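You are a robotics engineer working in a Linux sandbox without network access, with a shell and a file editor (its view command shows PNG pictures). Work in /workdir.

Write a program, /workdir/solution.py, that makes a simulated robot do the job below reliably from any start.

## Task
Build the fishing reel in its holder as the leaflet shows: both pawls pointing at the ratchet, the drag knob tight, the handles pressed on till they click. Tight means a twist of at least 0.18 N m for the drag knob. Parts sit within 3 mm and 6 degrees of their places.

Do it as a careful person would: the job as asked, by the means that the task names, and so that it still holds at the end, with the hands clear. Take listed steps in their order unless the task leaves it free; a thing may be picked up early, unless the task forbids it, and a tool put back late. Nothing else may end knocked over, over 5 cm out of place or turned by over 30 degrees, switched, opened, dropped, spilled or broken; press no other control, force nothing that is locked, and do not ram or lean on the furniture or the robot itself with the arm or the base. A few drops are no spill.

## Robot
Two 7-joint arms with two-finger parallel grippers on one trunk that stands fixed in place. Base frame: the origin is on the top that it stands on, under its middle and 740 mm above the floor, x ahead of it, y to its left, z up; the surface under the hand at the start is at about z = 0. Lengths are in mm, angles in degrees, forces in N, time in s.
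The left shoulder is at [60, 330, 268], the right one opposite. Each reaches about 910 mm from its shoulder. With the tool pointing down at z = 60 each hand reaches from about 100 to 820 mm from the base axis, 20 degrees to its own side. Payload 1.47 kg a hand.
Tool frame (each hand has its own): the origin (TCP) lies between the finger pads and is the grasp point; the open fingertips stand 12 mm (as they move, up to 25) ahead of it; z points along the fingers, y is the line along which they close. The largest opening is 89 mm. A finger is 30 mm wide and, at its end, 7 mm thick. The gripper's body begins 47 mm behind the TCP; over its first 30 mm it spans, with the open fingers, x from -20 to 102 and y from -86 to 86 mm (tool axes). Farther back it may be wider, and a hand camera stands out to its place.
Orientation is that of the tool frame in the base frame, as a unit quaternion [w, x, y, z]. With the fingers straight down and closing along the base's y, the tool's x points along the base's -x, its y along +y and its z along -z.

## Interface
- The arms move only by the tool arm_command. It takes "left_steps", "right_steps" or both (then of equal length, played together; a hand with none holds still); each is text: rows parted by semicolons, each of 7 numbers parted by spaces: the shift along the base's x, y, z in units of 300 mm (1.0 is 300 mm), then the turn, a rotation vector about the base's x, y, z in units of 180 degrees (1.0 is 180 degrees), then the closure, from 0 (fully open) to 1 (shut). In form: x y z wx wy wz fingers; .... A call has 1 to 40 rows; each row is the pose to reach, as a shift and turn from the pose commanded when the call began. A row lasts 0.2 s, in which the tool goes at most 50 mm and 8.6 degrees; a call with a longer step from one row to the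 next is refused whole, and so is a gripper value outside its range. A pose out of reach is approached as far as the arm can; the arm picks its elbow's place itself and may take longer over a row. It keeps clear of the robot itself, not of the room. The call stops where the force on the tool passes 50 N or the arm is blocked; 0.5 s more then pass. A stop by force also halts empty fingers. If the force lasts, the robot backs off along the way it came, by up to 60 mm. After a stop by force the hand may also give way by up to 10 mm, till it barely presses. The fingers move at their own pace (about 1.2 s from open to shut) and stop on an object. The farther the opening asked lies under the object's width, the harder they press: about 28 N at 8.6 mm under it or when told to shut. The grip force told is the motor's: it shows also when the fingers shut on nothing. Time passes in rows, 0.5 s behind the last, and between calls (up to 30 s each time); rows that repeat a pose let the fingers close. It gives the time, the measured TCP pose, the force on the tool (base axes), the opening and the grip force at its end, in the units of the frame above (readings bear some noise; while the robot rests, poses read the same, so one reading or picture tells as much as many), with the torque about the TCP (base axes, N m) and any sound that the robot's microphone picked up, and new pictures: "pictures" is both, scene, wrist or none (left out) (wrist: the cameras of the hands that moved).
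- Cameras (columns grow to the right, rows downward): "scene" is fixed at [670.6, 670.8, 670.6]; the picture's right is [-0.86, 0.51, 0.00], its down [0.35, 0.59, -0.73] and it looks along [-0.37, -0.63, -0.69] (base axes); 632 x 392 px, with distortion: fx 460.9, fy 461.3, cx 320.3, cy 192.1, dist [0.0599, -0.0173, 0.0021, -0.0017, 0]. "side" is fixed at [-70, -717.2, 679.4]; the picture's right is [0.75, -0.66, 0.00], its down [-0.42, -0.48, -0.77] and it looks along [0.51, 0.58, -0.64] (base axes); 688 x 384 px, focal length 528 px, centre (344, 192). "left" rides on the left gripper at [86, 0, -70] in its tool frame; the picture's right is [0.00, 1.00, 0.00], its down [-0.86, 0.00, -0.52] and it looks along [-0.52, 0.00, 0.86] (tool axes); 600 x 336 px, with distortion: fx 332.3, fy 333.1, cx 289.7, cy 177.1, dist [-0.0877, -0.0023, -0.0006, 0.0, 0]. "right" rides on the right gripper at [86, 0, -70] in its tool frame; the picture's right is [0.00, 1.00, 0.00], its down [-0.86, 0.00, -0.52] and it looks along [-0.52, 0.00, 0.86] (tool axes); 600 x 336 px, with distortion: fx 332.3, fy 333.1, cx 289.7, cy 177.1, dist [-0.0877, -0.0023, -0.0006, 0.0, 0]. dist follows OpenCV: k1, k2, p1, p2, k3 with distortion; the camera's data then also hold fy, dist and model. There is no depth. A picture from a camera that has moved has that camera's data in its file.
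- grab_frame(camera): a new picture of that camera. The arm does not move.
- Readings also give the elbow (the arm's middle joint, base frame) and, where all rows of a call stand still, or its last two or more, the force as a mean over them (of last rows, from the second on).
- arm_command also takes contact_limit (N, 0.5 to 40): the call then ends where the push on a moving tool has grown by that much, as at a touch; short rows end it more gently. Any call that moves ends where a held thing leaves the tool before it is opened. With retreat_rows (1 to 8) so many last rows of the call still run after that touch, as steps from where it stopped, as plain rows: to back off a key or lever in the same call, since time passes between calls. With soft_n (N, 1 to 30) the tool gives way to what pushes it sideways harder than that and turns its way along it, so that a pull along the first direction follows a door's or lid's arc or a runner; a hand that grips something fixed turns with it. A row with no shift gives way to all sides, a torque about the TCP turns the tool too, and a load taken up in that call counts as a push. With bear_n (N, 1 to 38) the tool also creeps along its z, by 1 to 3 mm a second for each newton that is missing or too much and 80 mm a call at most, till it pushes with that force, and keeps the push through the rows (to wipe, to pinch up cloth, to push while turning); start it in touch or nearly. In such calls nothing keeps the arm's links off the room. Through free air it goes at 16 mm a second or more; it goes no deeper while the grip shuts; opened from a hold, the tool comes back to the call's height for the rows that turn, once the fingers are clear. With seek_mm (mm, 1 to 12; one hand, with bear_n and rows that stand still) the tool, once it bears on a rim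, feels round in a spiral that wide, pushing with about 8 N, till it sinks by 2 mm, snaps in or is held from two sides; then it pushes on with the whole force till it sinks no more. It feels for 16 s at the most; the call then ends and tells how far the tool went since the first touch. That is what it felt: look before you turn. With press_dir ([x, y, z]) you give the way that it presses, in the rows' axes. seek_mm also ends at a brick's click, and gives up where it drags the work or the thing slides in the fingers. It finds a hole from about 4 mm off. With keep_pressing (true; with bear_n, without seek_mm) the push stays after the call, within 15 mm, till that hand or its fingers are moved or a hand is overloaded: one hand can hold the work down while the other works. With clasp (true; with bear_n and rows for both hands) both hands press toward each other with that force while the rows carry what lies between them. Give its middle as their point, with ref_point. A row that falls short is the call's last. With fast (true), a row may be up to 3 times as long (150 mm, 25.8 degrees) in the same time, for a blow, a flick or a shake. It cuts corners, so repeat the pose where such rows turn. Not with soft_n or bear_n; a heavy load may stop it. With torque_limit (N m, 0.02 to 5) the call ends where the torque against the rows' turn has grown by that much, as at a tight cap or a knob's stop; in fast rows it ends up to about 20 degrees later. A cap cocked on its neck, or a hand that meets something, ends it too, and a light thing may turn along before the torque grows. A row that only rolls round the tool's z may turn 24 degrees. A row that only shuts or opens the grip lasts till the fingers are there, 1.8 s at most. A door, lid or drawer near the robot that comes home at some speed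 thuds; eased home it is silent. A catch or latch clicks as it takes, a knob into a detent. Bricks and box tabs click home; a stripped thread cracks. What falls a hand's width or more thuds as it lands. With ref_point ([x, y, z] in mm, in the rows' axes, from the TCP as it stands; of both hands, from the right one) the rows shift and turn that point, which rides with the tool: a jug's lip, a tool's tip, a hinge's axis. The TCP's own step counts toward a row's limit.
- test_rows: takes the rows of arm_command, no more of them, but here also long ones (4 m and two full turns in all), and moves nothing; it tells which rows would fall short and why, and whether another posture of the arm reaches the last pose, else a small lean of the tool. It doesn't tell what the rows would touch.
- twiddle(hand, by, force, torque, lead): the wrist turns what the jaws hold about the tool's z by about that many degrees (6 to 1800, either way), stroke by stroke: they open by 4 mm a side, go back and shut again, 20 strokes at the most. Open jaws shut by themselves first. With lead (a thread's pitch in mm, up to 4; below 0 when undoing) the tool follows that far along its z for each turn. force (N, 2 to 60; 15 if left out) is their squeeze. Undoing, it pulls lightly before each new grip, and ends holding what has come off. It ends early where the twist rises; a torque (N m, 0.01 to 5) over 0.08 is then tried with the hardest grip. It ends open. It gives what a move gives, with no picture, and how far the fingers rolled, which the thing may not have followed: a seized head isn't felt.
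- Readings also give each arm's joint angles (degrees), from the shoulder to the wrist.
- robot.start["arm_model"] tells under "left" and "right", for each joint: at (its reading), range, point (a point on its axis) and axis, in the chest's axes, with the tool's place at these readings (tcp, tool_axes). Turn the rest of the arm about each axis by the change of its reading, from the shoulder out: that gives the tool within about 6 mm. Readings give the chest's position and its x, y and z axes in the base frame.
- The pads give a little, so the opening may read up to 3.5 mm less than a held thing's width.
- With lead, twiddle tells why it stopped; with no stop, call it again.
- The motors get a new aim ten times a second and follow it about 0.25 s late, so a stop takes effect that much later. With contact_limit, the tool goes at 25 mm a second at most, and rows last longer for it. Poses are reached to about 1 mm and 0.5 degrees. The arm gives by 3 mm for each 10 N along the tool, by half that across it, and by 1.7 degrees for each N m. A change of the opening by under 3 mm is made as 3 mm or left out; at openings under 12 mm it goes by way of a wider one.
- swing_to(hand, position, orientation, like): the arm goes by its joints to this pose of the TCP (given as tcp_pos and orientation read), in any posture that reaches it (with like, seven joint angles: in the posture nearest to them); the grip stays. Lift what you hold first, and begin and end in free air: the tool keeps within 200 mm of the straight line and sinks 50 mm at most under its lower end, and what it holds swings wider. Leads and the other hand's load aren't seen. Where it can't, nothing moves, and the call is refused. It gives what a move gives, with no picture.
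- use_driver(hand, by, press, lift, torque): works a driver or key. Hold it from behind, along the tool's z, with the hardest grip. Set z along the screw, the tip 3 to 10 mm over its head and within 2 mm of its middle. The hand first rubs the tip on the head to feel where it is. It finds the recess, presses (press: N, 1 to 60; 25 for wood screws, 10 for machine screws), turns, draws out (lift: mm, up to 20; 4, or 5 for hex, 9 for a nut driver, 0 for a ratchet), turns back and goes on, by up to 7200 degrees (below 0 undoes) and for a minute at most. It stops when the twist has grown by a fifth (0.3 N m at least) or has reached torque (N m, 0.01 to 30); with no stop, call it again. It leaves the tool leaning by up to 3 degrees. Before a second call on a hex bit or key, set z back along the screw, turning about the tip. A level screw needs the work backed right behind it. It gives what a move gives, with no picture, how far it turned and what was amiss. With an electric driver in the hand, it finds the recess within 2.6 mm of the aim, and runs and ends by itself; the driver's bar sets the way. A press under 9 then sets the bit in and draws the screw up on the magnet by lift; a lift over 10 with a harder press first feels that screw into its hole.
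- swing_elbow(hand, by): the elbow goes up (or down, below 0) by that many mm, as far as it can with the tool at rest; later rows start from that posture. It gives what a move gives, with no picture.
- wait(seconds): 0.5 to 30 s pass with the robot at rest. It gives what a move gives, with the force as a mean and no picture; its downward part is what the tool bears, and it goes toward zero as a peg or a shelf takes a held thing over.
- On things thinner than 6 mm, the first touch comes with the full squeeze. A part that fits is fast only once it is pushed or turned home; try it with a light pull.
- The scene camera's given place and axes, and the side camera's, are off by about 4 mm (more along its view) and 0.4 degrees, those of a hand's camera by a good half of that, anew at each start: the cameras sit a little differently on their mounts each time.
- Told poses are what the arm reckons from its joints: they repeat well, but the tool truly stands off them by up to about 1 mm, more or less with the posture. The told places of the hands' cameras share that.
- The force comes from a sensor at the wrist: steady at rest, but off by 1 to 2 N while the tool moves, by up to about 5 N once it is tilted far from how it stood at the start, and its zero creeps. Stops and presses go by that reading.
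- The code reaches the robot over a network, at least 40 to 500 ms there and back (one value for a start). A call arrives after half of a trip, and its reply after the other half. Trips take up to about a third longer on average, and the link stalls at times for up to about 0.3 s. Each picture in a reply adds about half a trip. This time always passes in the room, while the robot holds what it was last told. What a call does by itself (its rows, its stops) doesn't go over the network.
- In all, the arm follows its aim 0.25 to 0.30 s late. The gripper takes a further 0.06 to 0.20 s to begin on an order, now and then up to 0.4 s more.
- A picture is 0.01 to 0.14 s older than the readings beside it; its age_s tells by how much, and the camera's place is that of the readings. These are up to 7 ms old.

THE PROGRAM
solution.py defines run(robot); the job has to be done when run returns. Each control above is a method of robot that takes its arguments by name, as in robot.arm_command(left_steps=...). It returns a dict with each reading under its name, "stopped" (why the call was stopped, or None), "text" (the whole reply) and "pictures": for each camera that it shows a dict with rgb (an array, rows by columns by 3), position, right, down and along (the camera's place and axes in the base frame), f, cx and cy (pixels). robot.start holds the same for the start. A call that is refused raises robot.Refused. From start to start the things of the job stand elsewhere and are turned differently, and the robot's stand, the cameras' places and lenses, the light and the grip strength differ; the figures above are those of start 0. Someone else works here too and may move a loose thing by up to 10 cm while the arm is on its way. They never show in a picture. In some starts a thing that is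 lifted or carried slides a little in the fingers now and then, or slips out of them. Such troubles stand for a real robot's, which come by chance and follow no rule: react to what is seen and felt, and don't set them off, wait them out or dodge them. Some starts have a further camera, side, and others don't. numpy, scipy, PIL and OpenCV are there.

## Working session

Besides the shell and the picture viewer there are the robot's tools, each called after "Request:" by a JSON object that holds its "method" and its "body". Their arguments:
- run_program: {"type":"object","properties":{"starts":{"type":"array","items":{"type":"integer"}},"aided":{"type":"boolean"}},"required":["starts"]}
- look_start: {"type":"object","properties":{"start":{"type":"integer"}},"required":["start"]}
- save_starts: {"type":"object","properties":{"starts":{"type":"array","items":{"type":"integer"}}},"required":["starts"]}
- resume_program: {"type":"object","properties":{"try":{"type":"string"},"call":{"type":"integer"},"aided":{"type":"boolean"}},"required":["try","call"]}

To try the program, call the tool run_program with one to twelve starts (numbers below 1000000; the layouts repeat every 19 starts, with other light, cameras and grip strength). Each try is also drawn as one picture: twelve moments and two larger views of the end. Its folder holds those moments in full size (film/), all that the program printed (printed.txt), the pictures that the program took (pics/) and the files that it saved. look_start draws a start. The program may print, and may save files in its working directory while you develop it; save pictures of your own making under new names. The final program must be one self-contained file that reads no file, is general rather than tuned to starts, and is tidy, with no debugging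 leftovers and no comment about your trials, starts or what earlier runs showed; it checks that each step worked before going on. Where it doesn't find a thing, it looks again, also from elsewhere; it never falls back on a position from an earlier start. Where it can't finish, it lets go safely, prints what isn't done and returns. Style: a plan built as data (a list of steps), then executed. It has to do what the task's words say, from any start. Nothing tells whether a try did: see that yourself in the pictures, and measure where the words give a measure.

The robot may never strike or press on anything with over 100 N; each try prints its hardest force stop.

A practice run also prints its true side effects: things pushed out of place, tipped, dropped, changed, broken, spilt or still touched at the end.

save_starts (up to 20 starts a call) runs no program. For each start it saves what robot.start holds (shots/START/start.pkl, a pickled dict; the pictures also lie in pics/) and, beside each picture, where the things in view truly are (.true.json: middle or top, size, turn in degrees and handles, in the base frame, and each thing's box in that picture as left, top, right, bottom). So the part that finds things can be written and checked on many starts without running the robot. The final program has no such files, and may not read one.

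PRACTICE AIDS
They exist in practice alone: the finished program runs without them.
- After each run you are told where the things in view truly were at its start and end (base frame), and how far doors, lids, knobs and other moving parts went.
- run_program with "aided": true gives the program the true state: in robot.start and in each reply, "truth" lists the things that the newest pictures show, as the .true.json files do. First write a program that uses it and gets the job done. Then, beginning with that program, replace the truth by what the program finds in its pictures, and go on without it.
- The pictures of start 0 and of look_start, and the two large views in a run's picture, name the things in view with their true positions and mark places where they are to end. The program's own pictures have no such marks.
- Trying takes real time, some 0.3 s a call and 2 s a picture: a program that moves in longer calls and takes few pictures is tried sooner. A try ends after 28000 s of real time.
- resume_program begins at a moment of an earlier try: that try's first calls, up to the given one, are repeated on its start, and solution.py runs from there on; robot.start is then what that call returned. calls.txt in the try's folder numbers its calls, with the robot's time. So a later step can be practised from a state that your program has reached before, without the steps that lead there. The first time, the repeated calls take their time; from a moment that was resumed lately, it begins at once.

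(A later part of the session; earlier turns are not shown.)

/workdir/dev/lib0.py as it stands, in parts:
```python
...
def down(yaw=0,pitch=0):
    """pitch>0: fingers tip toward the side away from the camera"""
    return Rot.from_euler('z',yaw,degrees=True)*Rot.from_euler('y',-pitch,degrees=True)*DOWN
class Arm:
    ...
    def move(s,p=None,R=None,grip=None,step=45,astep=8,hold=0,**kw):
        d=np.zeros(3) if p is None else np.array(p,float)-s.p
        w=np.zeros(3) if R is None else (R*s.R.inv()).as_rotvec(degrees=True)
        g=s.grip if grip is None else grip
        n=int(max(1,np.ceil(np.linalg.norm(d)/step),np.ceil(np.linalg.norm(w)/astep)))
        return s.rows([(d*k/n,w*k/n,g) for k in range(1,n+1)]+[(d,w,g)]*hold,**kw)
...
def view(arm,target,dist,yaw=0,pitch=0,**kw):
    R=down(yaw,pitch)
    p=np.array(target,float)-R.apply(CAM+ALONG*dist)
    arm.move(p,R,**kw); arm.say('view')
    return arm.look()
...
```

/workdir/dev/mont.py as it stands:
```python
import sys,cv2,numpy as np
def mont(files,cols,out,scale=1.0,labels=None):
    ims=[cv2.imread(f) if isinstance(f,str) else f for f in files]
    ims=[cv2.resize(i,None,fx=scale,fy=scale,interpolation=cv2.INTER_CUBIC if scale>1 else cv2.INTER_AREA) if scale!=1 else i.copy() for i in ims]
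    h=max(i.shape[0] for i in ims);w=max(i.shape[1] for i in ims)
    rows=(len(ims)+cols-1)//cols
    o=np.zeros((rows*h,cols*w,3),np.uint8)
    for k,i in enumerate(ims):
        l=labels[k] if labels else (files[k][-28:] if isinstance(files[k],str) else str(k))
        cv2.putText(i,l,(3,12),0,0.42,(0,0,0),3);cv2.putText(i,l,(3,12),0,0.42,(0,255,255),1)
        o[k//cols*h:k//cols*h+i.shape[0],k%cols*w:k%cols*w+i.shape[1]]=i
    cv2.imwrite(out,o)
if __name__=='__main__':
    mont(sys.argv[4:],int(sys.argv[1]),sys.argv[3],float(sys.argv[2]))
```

```bash
cd /workdir; ls runs/003_start0 runs/003_start0/pics; head -c 3500 runs/003_start0/printed.txt; cat runs/003_start0/calls.txt | head; python3 - <<'E'
import cv2,glob,sys
sys.path.insert(0,'dev')
from mont import mont
fs=sorted(glob.glob('runs/003_start0/pics/*right.png'))
print(fs)
ims=[cv2.rotate(cv2.imread(f),cv2.ROTATE_180) for f in fs]
mont(ims[-12:],3,'dev/a.png',1.0)
cv2.imwrite('dev/b.png',cv2.resize(ims[-13],None,fx=2.5,fy=2.5,interpolation=cv2.INTER_CUBIC))
E
```

```text
runs/003_start0:
calls.txt
film
film.png
pics
printed.txt
solution.py

runs/003_start0/pics:
000_left.json
000_left.png
000_right.json
000_right.png
000_scene.json
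000_scene.png
000_side.json
000_side.png
003_right.json
003_right.png
006_right.json
006_right.png
008_right.json
008_right.png
010_right.json
010_right.png
012_right.json
012_right.png
015_right.json
015_right.png
017_right.json
017_right.png
019_right.json
019_right.png
021_right.json
021_right.png
024_right.json
024_right.png
026_right.json
026_right.png
028_right.json
028_right.png
030_right.json
030_right.png
[{'name': 'reel frame', 'centre': [275.0, 171.0, 37.0], 'size': [110.0, 138.0, 73.0], 'yaw': 59.0, 'tilt': 0, 'foot_top_z': [0.0, 73.0]}, {'name': 'brass ratchet', 'centre': [462.0, 346.0, 7.0], 'size': [32.0, 32.0, 13.0], 'yaw': -123.0, 'tilt': 0, 'foot_top_z': [0.0, 13.0]}, {'name': 'steel pawl', 'centre': [369.0, 306.0, 6.0], 'size': [22.0, 14.0, 12.0], 'yaw': 28.0, 'tilt': 0, 'foot_top_z': [0.0, 12.0]}, {'name': 'steel pawl', 'centre': [421.0, 236.0, 6.0], 'size': [22.0, 14.0, 12.0], 'yaw': -69.0, 'tilt': 0, 'foot_top_z': [0.0, 12.0]}, {'name': 'cork washer', 'centre': [497.0, 206.0, 23.0], 'size': [36.0, 36.0, 5.0], 'yaw': -63.0, 'tilt': 0, 'foot_top_z': [20.0, 25.0]}, {'name': 'reel spool', 'centre': [215.0, -217.0, 19.0], 'size': [102.0, 102.0, 37.0], 'yaw': -46.0, 'tilt': 0, 'foot_top_z': [0.0, 37.0]}, {'name': 'brass washer', 'centre': [528.0, 143.0, 22.0], 'size': [26.0, 26.0, 4.0], 'yaw': -63.0, 'tilt': 0, 'foot_top_z': [20.0, 24.0]}, {'name': 'drag knob', 'centre': [420.0, -219.0, 8.0], 'size': [32.0, 32.0, 16.0], 'yaw': -32.0, 'tilt': 0, 'foot_top_z': [0.0, 16.0]}, {'name': 'reel handle', 'centre': [271.0, -356.0, 8.0], 'size': [17.0, 17.0, 26.0], 'yaw': -37.0, 'tilt': 88, 'foot_top_z': [-1.0, 17.0]}, {'name': 'reel handle', 'centre': [519.0, -404.0, 8.0], 'size': [17.0, 17.0, 26.0], 'yaw': -73.0, 'tilt': 88, 'foot_top_z': [-1.0, 17.0]}, {'name': 'fishing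 reel leaflet', 'centre': [667.0, -141.0, 133.0], 'size': [420.0, 193.0, 265.0], 'yaw': -91.0, 'tilt': 0, 'foot_top_z': [0.0, 265.0]}, {'name': 'peg board', 'centre': [512.0, 174.0, 12.0], 'size': [130.0, 56.0, 24.0], 'yaw': -63.0, 'tilt': 0, 'foot_top_z': [0.0, 24.0]}]
['Refused', 'start']
view t 3.8 right p [ 424.9 -141.1  328.8] q [0.217, -0.001, 0.976, 0.001] F [0.0, 0.1, 0.3] T [-0.03, 0.04, -0.03] w 88.8 gf 0.2 J [31.8, -29.9, 1.5, 136.0, -15.7, 53.5, -139.8] stop None
dict_keys(['stopped', 'text', 'taken', 'truth', 'pictures'])
taken
view t 6.5 right p [636.6 -10.5 305.4] q [0.217, -0.001, 0.976, 0.0] F [0.0, -0.1, 0.1] T [0.01, 0.01, -0.02] w 88.8 gf 0.0 J [30.7, 19.8, 2.5, 86.5, -17.6, 53.6, -139.2] stop None
view t 7.7 right p [635.5 -99.7 303. ] q [0.216, 0.001, 0.976, 0.001] F [0.1, 0.2, 0.1] T [-0.03, 0.04, -0.02] w 88.8 gf 0.0 J [23.4, 10.8, 1.4, 99.5, -14.2, 47.6, -147.6] stop None
view t 9.6 right p [ 637.9 -184.4  304.9] q [0.216, 0.002, 0.976, 0.0] F [-0.1, -0.2, 0.1] T [0.02, -0.01, -0.01] w 88.8 gf 0.0 J [17.1, 5.4, -1.0, 106.6, -9.6, 44.4, -158.2] stop None
view t 10.9 right p [ 636.1 -270.4  303.5] q [0.216, -0.001, 0.976, -0.001] F [-0.1, -0.1, -0.1] T [0.0, -0.01, -0.01] w 88.8 gf 0.0 J [11.2, 1.8, -4.6, 111.3, -4.1, 42.2, -171.0] stop None
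view t 13.1 right p [591.8  -9.5 234.2] q [0.215, -0.001, 0.977, -0.001] F [-0.2, 0.1, -0.3] T [-0.01, -0.03, -0.03] w 88.8 gf 0.1 J [28.6, 15.4, 6.8, 103.7, -23.7, 42.6, -130.3] stop None
view t 14.5 right p [591.4 -99.9 234.8] q [0.218, -0.001, 0.976, 0.003] F [0.0, 0.0, 0.1] T [-0.01, 0.02, -0.03] w 88.8 gf 0.1 J [21.0, 6.4, 5.0, 116.4, -19.1, 35.6, -140.7] stop None
view t 15.6 right p [ 591.4 -185.1  234. ] q [0.216, 0.001, 0.976, -0.002] F [-0.3, -0.1, -0.1] T [0.0, -0.03, -0.01] w 88.8 gf 0.2 J [15.2, 0.8, 1.7, 123.8, -13.8, 32.2, -152.8] stop None
view t 16.9 right p [ 591.6 -270.8  234.2] q [0.216, 0.001, 0.976, -0.001] F [-0.2, 0.1, 0.0] T [-0.02, -0.02, -0.03] w 88.8 gf 0.0 J [10.5, -2.6, -3.4, 128.2, -6.5, 29.7, -167.9] stop None
view t 19.8 right p [552.2 -10.7 164.6] q [0.216, 0.002, 0.976, -0.001] F1 2.4 s arm_command
2 3.8 s arm_command
3 3.9 s grab_frame
4 6.5 s arm_command
5 6.6 s grab_frame
6 7.7 s arm_command
7 7.7 s grab_frame
8 9.6 s arm_command
9 9.7 s grab_frame
10 10.9 s arm_command
['runs/003_start0/pics/000_right.png', 'runs/003_start0/pics/003_right.png', 'runs/003_start0/pics/006_right.png', 'runs/003_start0/pics/008_right.png', 'runs/003_start0/pics/010_right.png', 'runs/003_start0/pics/012_right.png', 'runs/003_start0/pics/015_right.png', 'runs/003_start0/pics/017_right.png', 'runs/003_start0/pics/019_right.png', 'runs/003_start0/pics/021_right.png', 'runs/003_start0/pics/024_right.png', 'runs/003_start0/pics/026_right.png', 'runs/003_start0/pics/028_right.png', 'runs/003_start0/pics/030_right.png']
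```

View /workdir/dev/a.png

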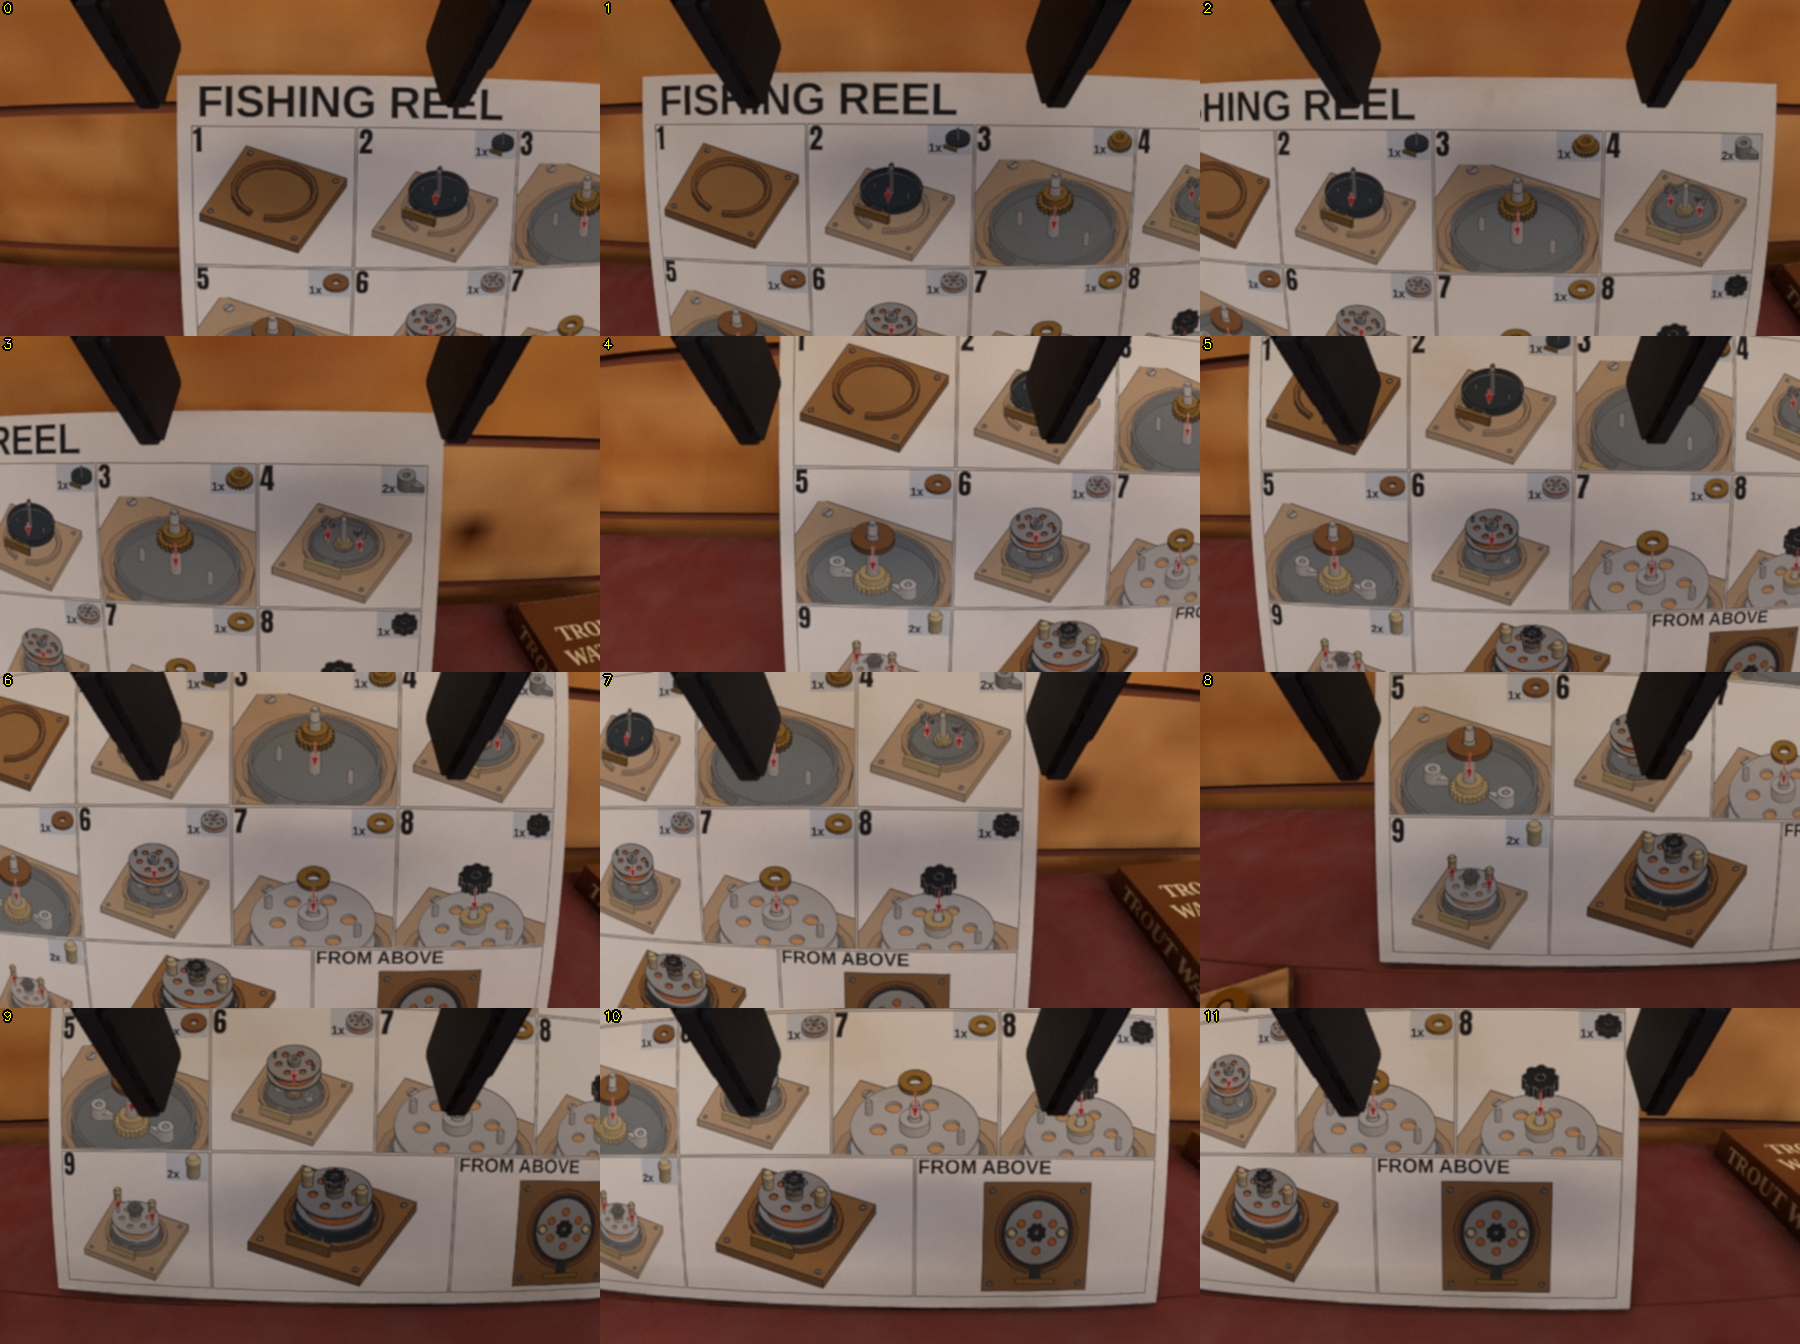

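View /workdir/dev/b.png

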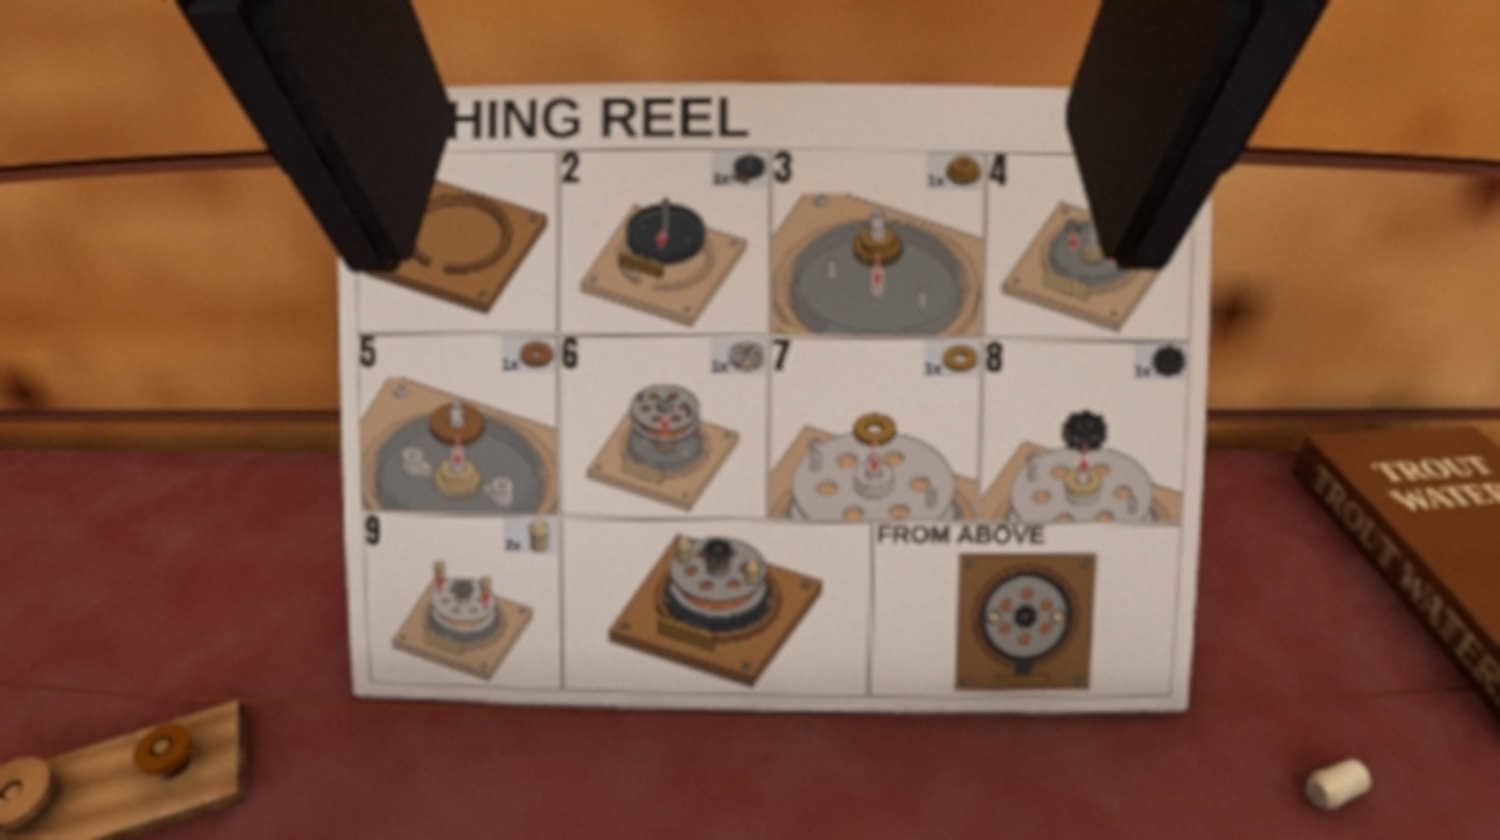

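```bash
cd /workdir; cat > dev/e1.py <<'E'
def run(robot):
    st={'r':robot.start}
    L=Arm(robot,'left',st);Rr=Arm(robot,'right',st)
    L.move([340,400,340])
    view(Rr,[650,-141,133],400,0,25)
    view(Rr,[635,5,128],145,0,25)
    view(Rr,[690,-290,200],145,0,25)
    view(Rr,[595,0,58],145,0,25)
    view(Rr,[595,-275,58],145,0,25)
    Rr.move([400,-100,250],down())
    view(Rr,[370,-50,10],260,0,-31)
    view(Rr,[370,-50,10],200,0,0)
    view(Rr,[215,-217,37],170,30,-31)
    view(Rr,[215,-217,20],150,30,0)
    view(Rr,[420,-219,16],140,0,-31)
    view(Rr,[420,-219,8],145,0,0)
    view(Rr,[519,-404,8],145,0,-31)
    view(Rr,[519,-404,8],145,17,0)
    view(Rr,[519,-404,8],145,-73,0)
    Rr.move([400,-350,250],down())
    L.move([340,200,250],down())
    view(L,[275,171,20],200,0,-31)
    view(L,[275,171,20],180,-30,0)
    view(L,[462,346,7],140,0,-31)
    view(L,[462,346,7],140,0,0)
    view(L,[421,236,7],140,0,-31)
    view(L,[421,236,7],140,20,0)
    view(L,[512,174,22],150,27,-31)
    view(L,[512,174,22],140,27,0)
E
cat dev/lib0.py dev/e1.py > solution.py
```

```text
(no output)
```

Request:
{"method": "run_program", "body": {"starts": [0], "aided": true}}

```text
start 0: the program ran to its end; ended at 56 s after 48 calls; force stops 0; side effects: none; picture: runs/004_start0/film.png
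truly, at the start (base frame, mm): reel frame middle [275.0, 171.0, 37.0], turned 59.0 degrees; brass ratchet middle [462.0, 346.0, 7.0], turned -123.0 degrees; steel pawl middle [369.0, 306.0, 6.0], turned 28.0 degrees; steel pawl middle [421.0, 236.0, 6.0], turned -69.0 degrees; cork washer middle [497.0, 206.0, 23.0], turned -63.0 degrees; reel spool middle [215.0, -217.0, 19.0], turned -46.0 degrees; brass washer middle [528.0, 143.0, 22.0], turned -63.0 degrees; drag knob middle [420.0, -219.0, 8.0], turned -32.0 degrees; reel handle middle [271.0, -356.0, 8.0], turned -37.0 degrees; reel handle middle [519.0, -404.0, 8.0], turned -73.0 degrees; fishing reel leaflet middle [667.0, -141.0, 133.0], turned -91.0 degrees; peg board middle [512.0, 174.0, 12.0], turned -63.0 degrees
truly, at the end (base frame, mm): reel frame middle [275.0, 171.0, 37.0], turned 59.0 degrees; brass ratchet middle [462.0, 346.0, 7.0], turned -123.0 degrees; steel pawl middle [369.0, 306.0, 6.0], turned 28.0 degrees; steel pawl middle [421.0, 236.0, 6.0], turned -69.0 degrees; cork washer middle [497.0, 206.0, 23.0], turned -63.0 degrees; reel spool middle [215.0, -217.0, 19.0], turned -46.0 degrees; brass washer middle [528.0, 143.0, 22.0], turned -63.0 degrees; drag knob middle [420.0, -219.0, 8.0], turned -32.0 degrees; reel handle middle [271.0, -356.0, 8.0], turned -37.0 degrees; reel handle middle [519.0, -404.0, 8.0], turned -73.0 degrees; peg board middle [512.0, 174.0, 12.0], turned -63.0 degrees; fishing bobber middle [715.0, 450.0, 15.0], turned -90.0 degrees; fishing reel leaflet middle [667.0, -141.0, 133.0], turned -91.0 degrees; fishing bobber middle [665.0, 510.0, 15.0], turned -90.0 degrees; book middle [646.0, -582.0, 17.0], turned 11.0 degrees
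 -17.2, 180.3, -17.0, 46.9, -163.5] stop None
view t 27.9 right p [ 457.4 -219.    51.6] q [-0.271, 0.001, 0.963, -0.001] F [0.5, 0.2, 0.1] T [-0.01, 0.04, 0.05] w 88.8 gf 0.0 J [134.8, -59.8, -108.9, 106.8, -40.1, 87.0, -135.1] stop None
view t 29.6 right p [ 431.2 -218.8   62.7] q [0.003, 0.0, 1.0, 0.0] F [0.3, 0.0, 0.1] T [-0.01, 0.04, 0.01] w 88.8 gf 0.1 J [109.1, -46.6, -92.6, 140.9, -61.2, 56.2, -119.9] stop None
view t 31.4 right p [ 556.4 -405.    48.9] q [-0.266, 0.001, 0.964, 0.003] F [0.2, -0.2, 0.0] T [0.03, 0.01, 0.02] w 88.8 gf 0.0 J [133.8, -64.8, -117.2, 79.5, -47.0, 99.6, -159.3] stop None
view t 34.0 right p [ 529.5 -400.1   60.9] q [-0.001, -0.147, 0.989, -0.001] F [0.3, -0.1, 0.0] T [0.02, 0.06, 0.0] w 88.8 gf 0.0 J [101.3, -54.7, -101.5, 122.0, -63.4, 63.8, -163.6] stop None
view t 37.1 right p [ 522.3 -414.7   61.8] q [-0.003, 0.596, 0.803, -0.002] F [0.3, -0.1, 0.0] T [0.02, 0.05, 0.0] w 88.8 gf 0.0 J [103.3, -41.1, -109.5, 124.1, -50.9, 53.2, -82.1] stop None
view t 43.8 left p [311.9 171.4 115.7] q [-0.268, -0.002, 0.963, 0.001] F [1.2, 0.1, -0.4] T [0.0, 0.2, 0.0] w 88.8 gf 0.1 J [77.5, 0.5, -54.2, 136.4, 12.7, 72.7, -163.5] stop None
view t 46.0 left p [269.  173.9 104.4] q [0.001, 0.261, 0.965, -0.001] F [0.0, -0.1, -0.4] T [0.03, -0.01, 0.0] w 88.8 gf 0.1 J [68.2, -37.0, -36.1, 166.6, -28.3, 48.2, -152.6] stop None
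view t 48.4 left p [500.  345.6  42.4] q [-0.269, -0.002, 0.963, -0.004] F [1.4, -0.3, -0.1] T [0.04, 0.19, -0.03] w 88.8 gf 0.0 J [140.2, -44.8, -133.7, 100.1, -27.3, 81.9, -161.3] stop None
view t 49.9 left p [475.2 346.6  57.2] q [0.003, -0.002, 1.0, 0.005] F [0.1, 0.1, -0.4] T [0.0, 0.02, 0.0] w 88.8 gf 0.0 J [113.2, -17.4, -116.9, 139.1, -28.0, 35.8, -161.4] stop None
view t 51.4 left p [457.7 235.6  42.3] q [-0.268, 0.0, 0.963, -0.001] F [1.4, 0.6, 0.0] T [-0.07, 0.18, 0.02] w 88.8 gf 0.0 J [144.4, -42.6, -127.4, 109.7, -24.1, 76.2, -149.4] stop None
view t 53.1 left p [434.3 241.6  57.2] q [-0.001, -0.174, 0.985, -0.001] F [-0.3, -0.1, -0.2] T [0.01, -0.05, 0.0] w 88.8 gf 0.0 J [120.7, -9.1, -109.2, 145.9, -16.1, 32.1, -134.9] stop None
view t 54.7 left p [544.9 190.5  66.9] q [-0.258, -0.225, 0.938, -0.061] F [1.6, 0.3, -0.9] T [-0.06, 0.28, -0.05] w 88.8 gf 0.0 J [150.7, -50.3, -129.9, 91.3, -16.1, 77.5, -129.7] stop None
view t 56.3 left p [524.  179.6  72.3] q [-0.001, -0.233, 0.973, -0.001] F [0.0, 0.1, -0.3] T [-0.02, 0.0, 0.0] w 88.8 gf 0.0 J [148.1, -26.4, -128.2, 122.5, -29.6, 44.5, -114.3] stop None
```

```bash
cd /workdir; cat runs/004_start0/printed.txt | cut -c1-200; python3 - <<'E'
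import cv2,glob,sys
sys.path.insert(0,'dev')
from mont import mont
fs=sorted(glob.glob('runs/004_start0/pics/*.png'))[4:]
print(fs)
ims=[cv2.rotate(cv2.imread(f),cv2.ROTATE_180) for f in fs]
mont([i[40:300,160:460] for i in ims[1:5]],2,'dev/a.png',2.5)
mont([i[:,130:480] for i in ims[5:14]],3,'dev/b.png',1.6)
mont([i[:,130:480] for i in ims[14:]],3,'dev/c.png',1.6)
E
```

```text
view t 3.8 right p [ 424.9 -141.1  328.8] q [0.217, -0.001, 0.976, 0.001] F [0.0, 0.1, 0.3] T [-0.03, 0.04, -0.03] w 88.8 gf 0.2 J [31.8, -29.9, 1.5, 136.0, -15.7, 53.5, -139.8] stop None
view t 6.2 right p [622.    5.3 181.2] q [0.215, 0.0, 0.977, -0.001] F [-0.1, -0.3, 0.1] T [0.03, 0.01, -0.01] w 88.8 gf 0.1 J [31.0, 24.9, 3.3, 99.0, -24.9, 37.7, -129.0] stop None
view t 8.3 right p [ 677.2 -289.6  253.7] q [0.215, -0.002, 0.977, 0.0] F [0.2, 0.1, 0.0] T [0.0, 0.03, -0.02] w 88.8 gf 0.0 J [1.1, 11.4, 3.2, 107.8, -3.8, 36.2, -173.5] stop None
view t 11.5 right p [582.7  -1.7 112.3] q [0.218, 0.003, 0.976, -0.001] F [-0.3, -0.1, 0.0] T [0.01, -0.04, -0.02] w 88.8 gf 0.1 J [34.3, 24.9, 0.0, 110.8, -32.6, 26.8, -118.3] stop None
view t 14.4 right p [ 582.1 -273.4  110.9] q [0.219, -0.001, 0.976, -0.001] F [0.0, 0.0, 0.1] T [0.0, 0.02, -0.02] w 88.8 gf 0.1 J [0.7, 9.7, 4.1, 137.0, -18.1, 8.5, -158.4] stop None
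view t 19.6 right p [406.5 -49.6 166.5] q [-0.266, 0.0, 0.964, -0.001] F [0.3, 0.1, 0.1] T [-0.01, 0.03, 0.04] w 88.8 gf 0.1 J [17.2, 20.7, 15.6, 101.5, 10.8, 85.0, -150.3] stop None
view t 21.3 right p [352.7 -49.8 111.1] q [-0.001, 0.002, 1.0, 0.003] F [0.0, 0.0, 0.1] T [-0.01, 0.0, 0.01] w 88.8 gf 0.2 J [23.6, -1.9, 20.0, 140.2, 1.4, 41.4, -137.3] stop None
view t 23.5 right p [ 247.7 -198.6  103.2] q [-0.257, -0.251, 0.931, -0.072] F [0.5, 0.1, 0.1] T [-0.01, 0.05, 0.03] w 88.8 gf 0.0 J [53.1, -8.7, -19.5, 148.0, -0.9, 71.0, -175.0] stop None
view t 25.1 right p [ 221.6 -212.4   77.4] q [0.0, -0.261, 0.965, 0.002] F [0.1, -0.7, 0.0] T [0.08, 0.02, 0.0] w 88.8 gf 0.1 J [46.8, -47.3, -17.2, 180.3, -17.0, 46.9, -163.5] stop None
view t 27.9 right p [ 457.4 -219.    51.6] q [-0.271, 0.001, 0.963, -0.001] F [0.5, 0.2, 0.1] T [-0.01, 0.04, 0.05] w 88.8 gf 0.0 J [134.8, -59.8, -108.9, 106.8, -40.1, 87.0, -135.1] stop None
view t 29.6 right p [ 431.2 -218.8   62.7] q [0.003, 0.0, 1.0, 0.0] F [0.3, 0.0, 0.1] T [-0.01, 0.04, 0.01] w 88.8 gf 0.1 J [109.1, -46.6, -92.6, 140.9, -61.2, 56.2, -119.9] stop None
view t 31.4 right p [ 556.4 -405.    48.9] q [-0.266, 0.001, 0.964, 0.003] F [0.2, -0.2, 0.0] T [0.03, 0.01, 0.02] w 88.8 gf 0.0 J [133.8, -64.8, -117.2, 79.5, -47.0, 99.6, -159.3] stop None
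view t 34.0 right p [ 529.5 -400.1   60.9] q [-0.001, -0.147, 0.989, -0.001] F [0.3, -0.1, 0.0] T [0.02, 0.06, 0.0] w 88.8 gf 0.0 J [101.3, -54.7, -101.5, 122.0, -63.4, 63.8, -163.6] stop None
view t 37.1 right p [ 522.3 -414.7   61.8] q [-0.003, 0.596, 0.803, -0.002] F [0.3, -0.1, 0.0] T [0.02, 0.05, 0.0] w 88.8 gf 0.0 J [103.3, -41.1, -109.5, 124.1, -50.9, 53.2, -82.1] stop None
view t 43.8 left p [311.9 171.4 115.7] q [-0.268, -0.002, 0.963, 0.001] F [1.2, 0.1, -0.4] T [0.0, 0.2, 0.0] w 88.8 gf 0.1 J [77.5, 0.5, -54.2, 136.4, 12.7, 72.7, -163.5] stop None
view t 46.0 left p [269.  173.9 104.4] q [0.001, 0.261, 0.965, -0.001] F [0.0, -0.1, -0.4] T [0.03, -0.01, 0.0] w 88.8 gf 0.1 J [68.2, -37.0, -36.1, 166.6, -28.3, 48.2, -152.6] stop None
view t 48.4 left p [500.  345.6  42.4] q [-0.269, -0.002, 0.963, -0.004] F [1.4, -0.3, -0.1] T [0.04, 0.19, -0.03] w 88.8 gf 0.0 J [140.2, -44.8, -133.7, 100.1, -27.3, 81.9, -161.3] stop None
view t 49.9 left p [475.2 346.6  57.2] q [0.003, -0.002, 1.0, 0.005] F [0.1, 0.1, -0.4] T [0.0, 0.02, 0.0] w 88.8 gf 0.0 J [113.2, -17.4, -116.9, 139.1, -28.0, 35.8, -161.4] stop None
view t 51.4 left p [457.7 235.6  42.3] q [-0.268, 0.0, 0.963, -0.001] F [1.4, 0.6, 0.0] T [-0.07, 0.18, 0.02] w 88.8 gf 0.0 J [144.4, -42.6, -127.4, 109.7, -24.1, 76.2, -149.4] stop None
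view t 53.1 left p [434.3 241.6  57.2] q [-0.001, -0.174, 0.985, -0.001] F [-0.3, -0.1, -0.2] T [0.01, -0.05, 0.0] w 88.8 gf 0.0 J [120.7, -9.1, -109.2, 145.9, -16.1, 32.1, -134.9] stop None
view t 54.7 left p [544.9 190.5  66.9] q [-0.258, -0.225, 0.938, -0.061] F [1.6, 0.3, -0.9] T [-0.06, 0.28, -0.05] w 88.8 gf 0.0 J [150.7, -50.3, -129.9, 91.3, -16.1, 77.5, -129.7] stop None
view t 56.3 left p [524.  179.6  72.3] q [-0.001, -0.233, 0.973, -0.001] F [0.0, 0.1, -0.3] T [-0.02, 0.0, 0.0] w 88.8 gf 0.0 J [148.1, -26.4, -128.2, 122.5, -29.6, 44.5, -114.3] stop None
['runs/004_start0/pics/003_right.png', 'runs/004_start0/pics/006_right.png', 'runs/004_start0/pics/008_right.png', 'runs/004_start0/pics/011_right.png', 'runs/004_start0/pics/013_right.png', 'runs/004_start0/pics/017_right.png', 'runs/004_start0/pics/019_right.png', 'runs/004_start0/pics/022_right.png', 'runs/004_start0/pics/024_right.png', 'runs/004_start0/pics/026_right.png', 'runs/004_start0/pics/029_right.png', 'runs/004_start0/pics/031_right.png', 'runs/004_start0/pics/033_right.png', 'runs/004_start0/pics/036_right.png', 'runs/004_start0/pics/041_left.png', 'runs/004_start0/pics/043_left.png', 'runs/004_start0/pics/046_left.png', 'runs/004_start0/pics/048_left.png', 'runs/004_start0/pics/050_left.png', 'runs/004_start0/pics/052_left.png', 'runs/004_start0/pics/055_left.png', 'runs/004_start0/pics/057_left.png']
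```

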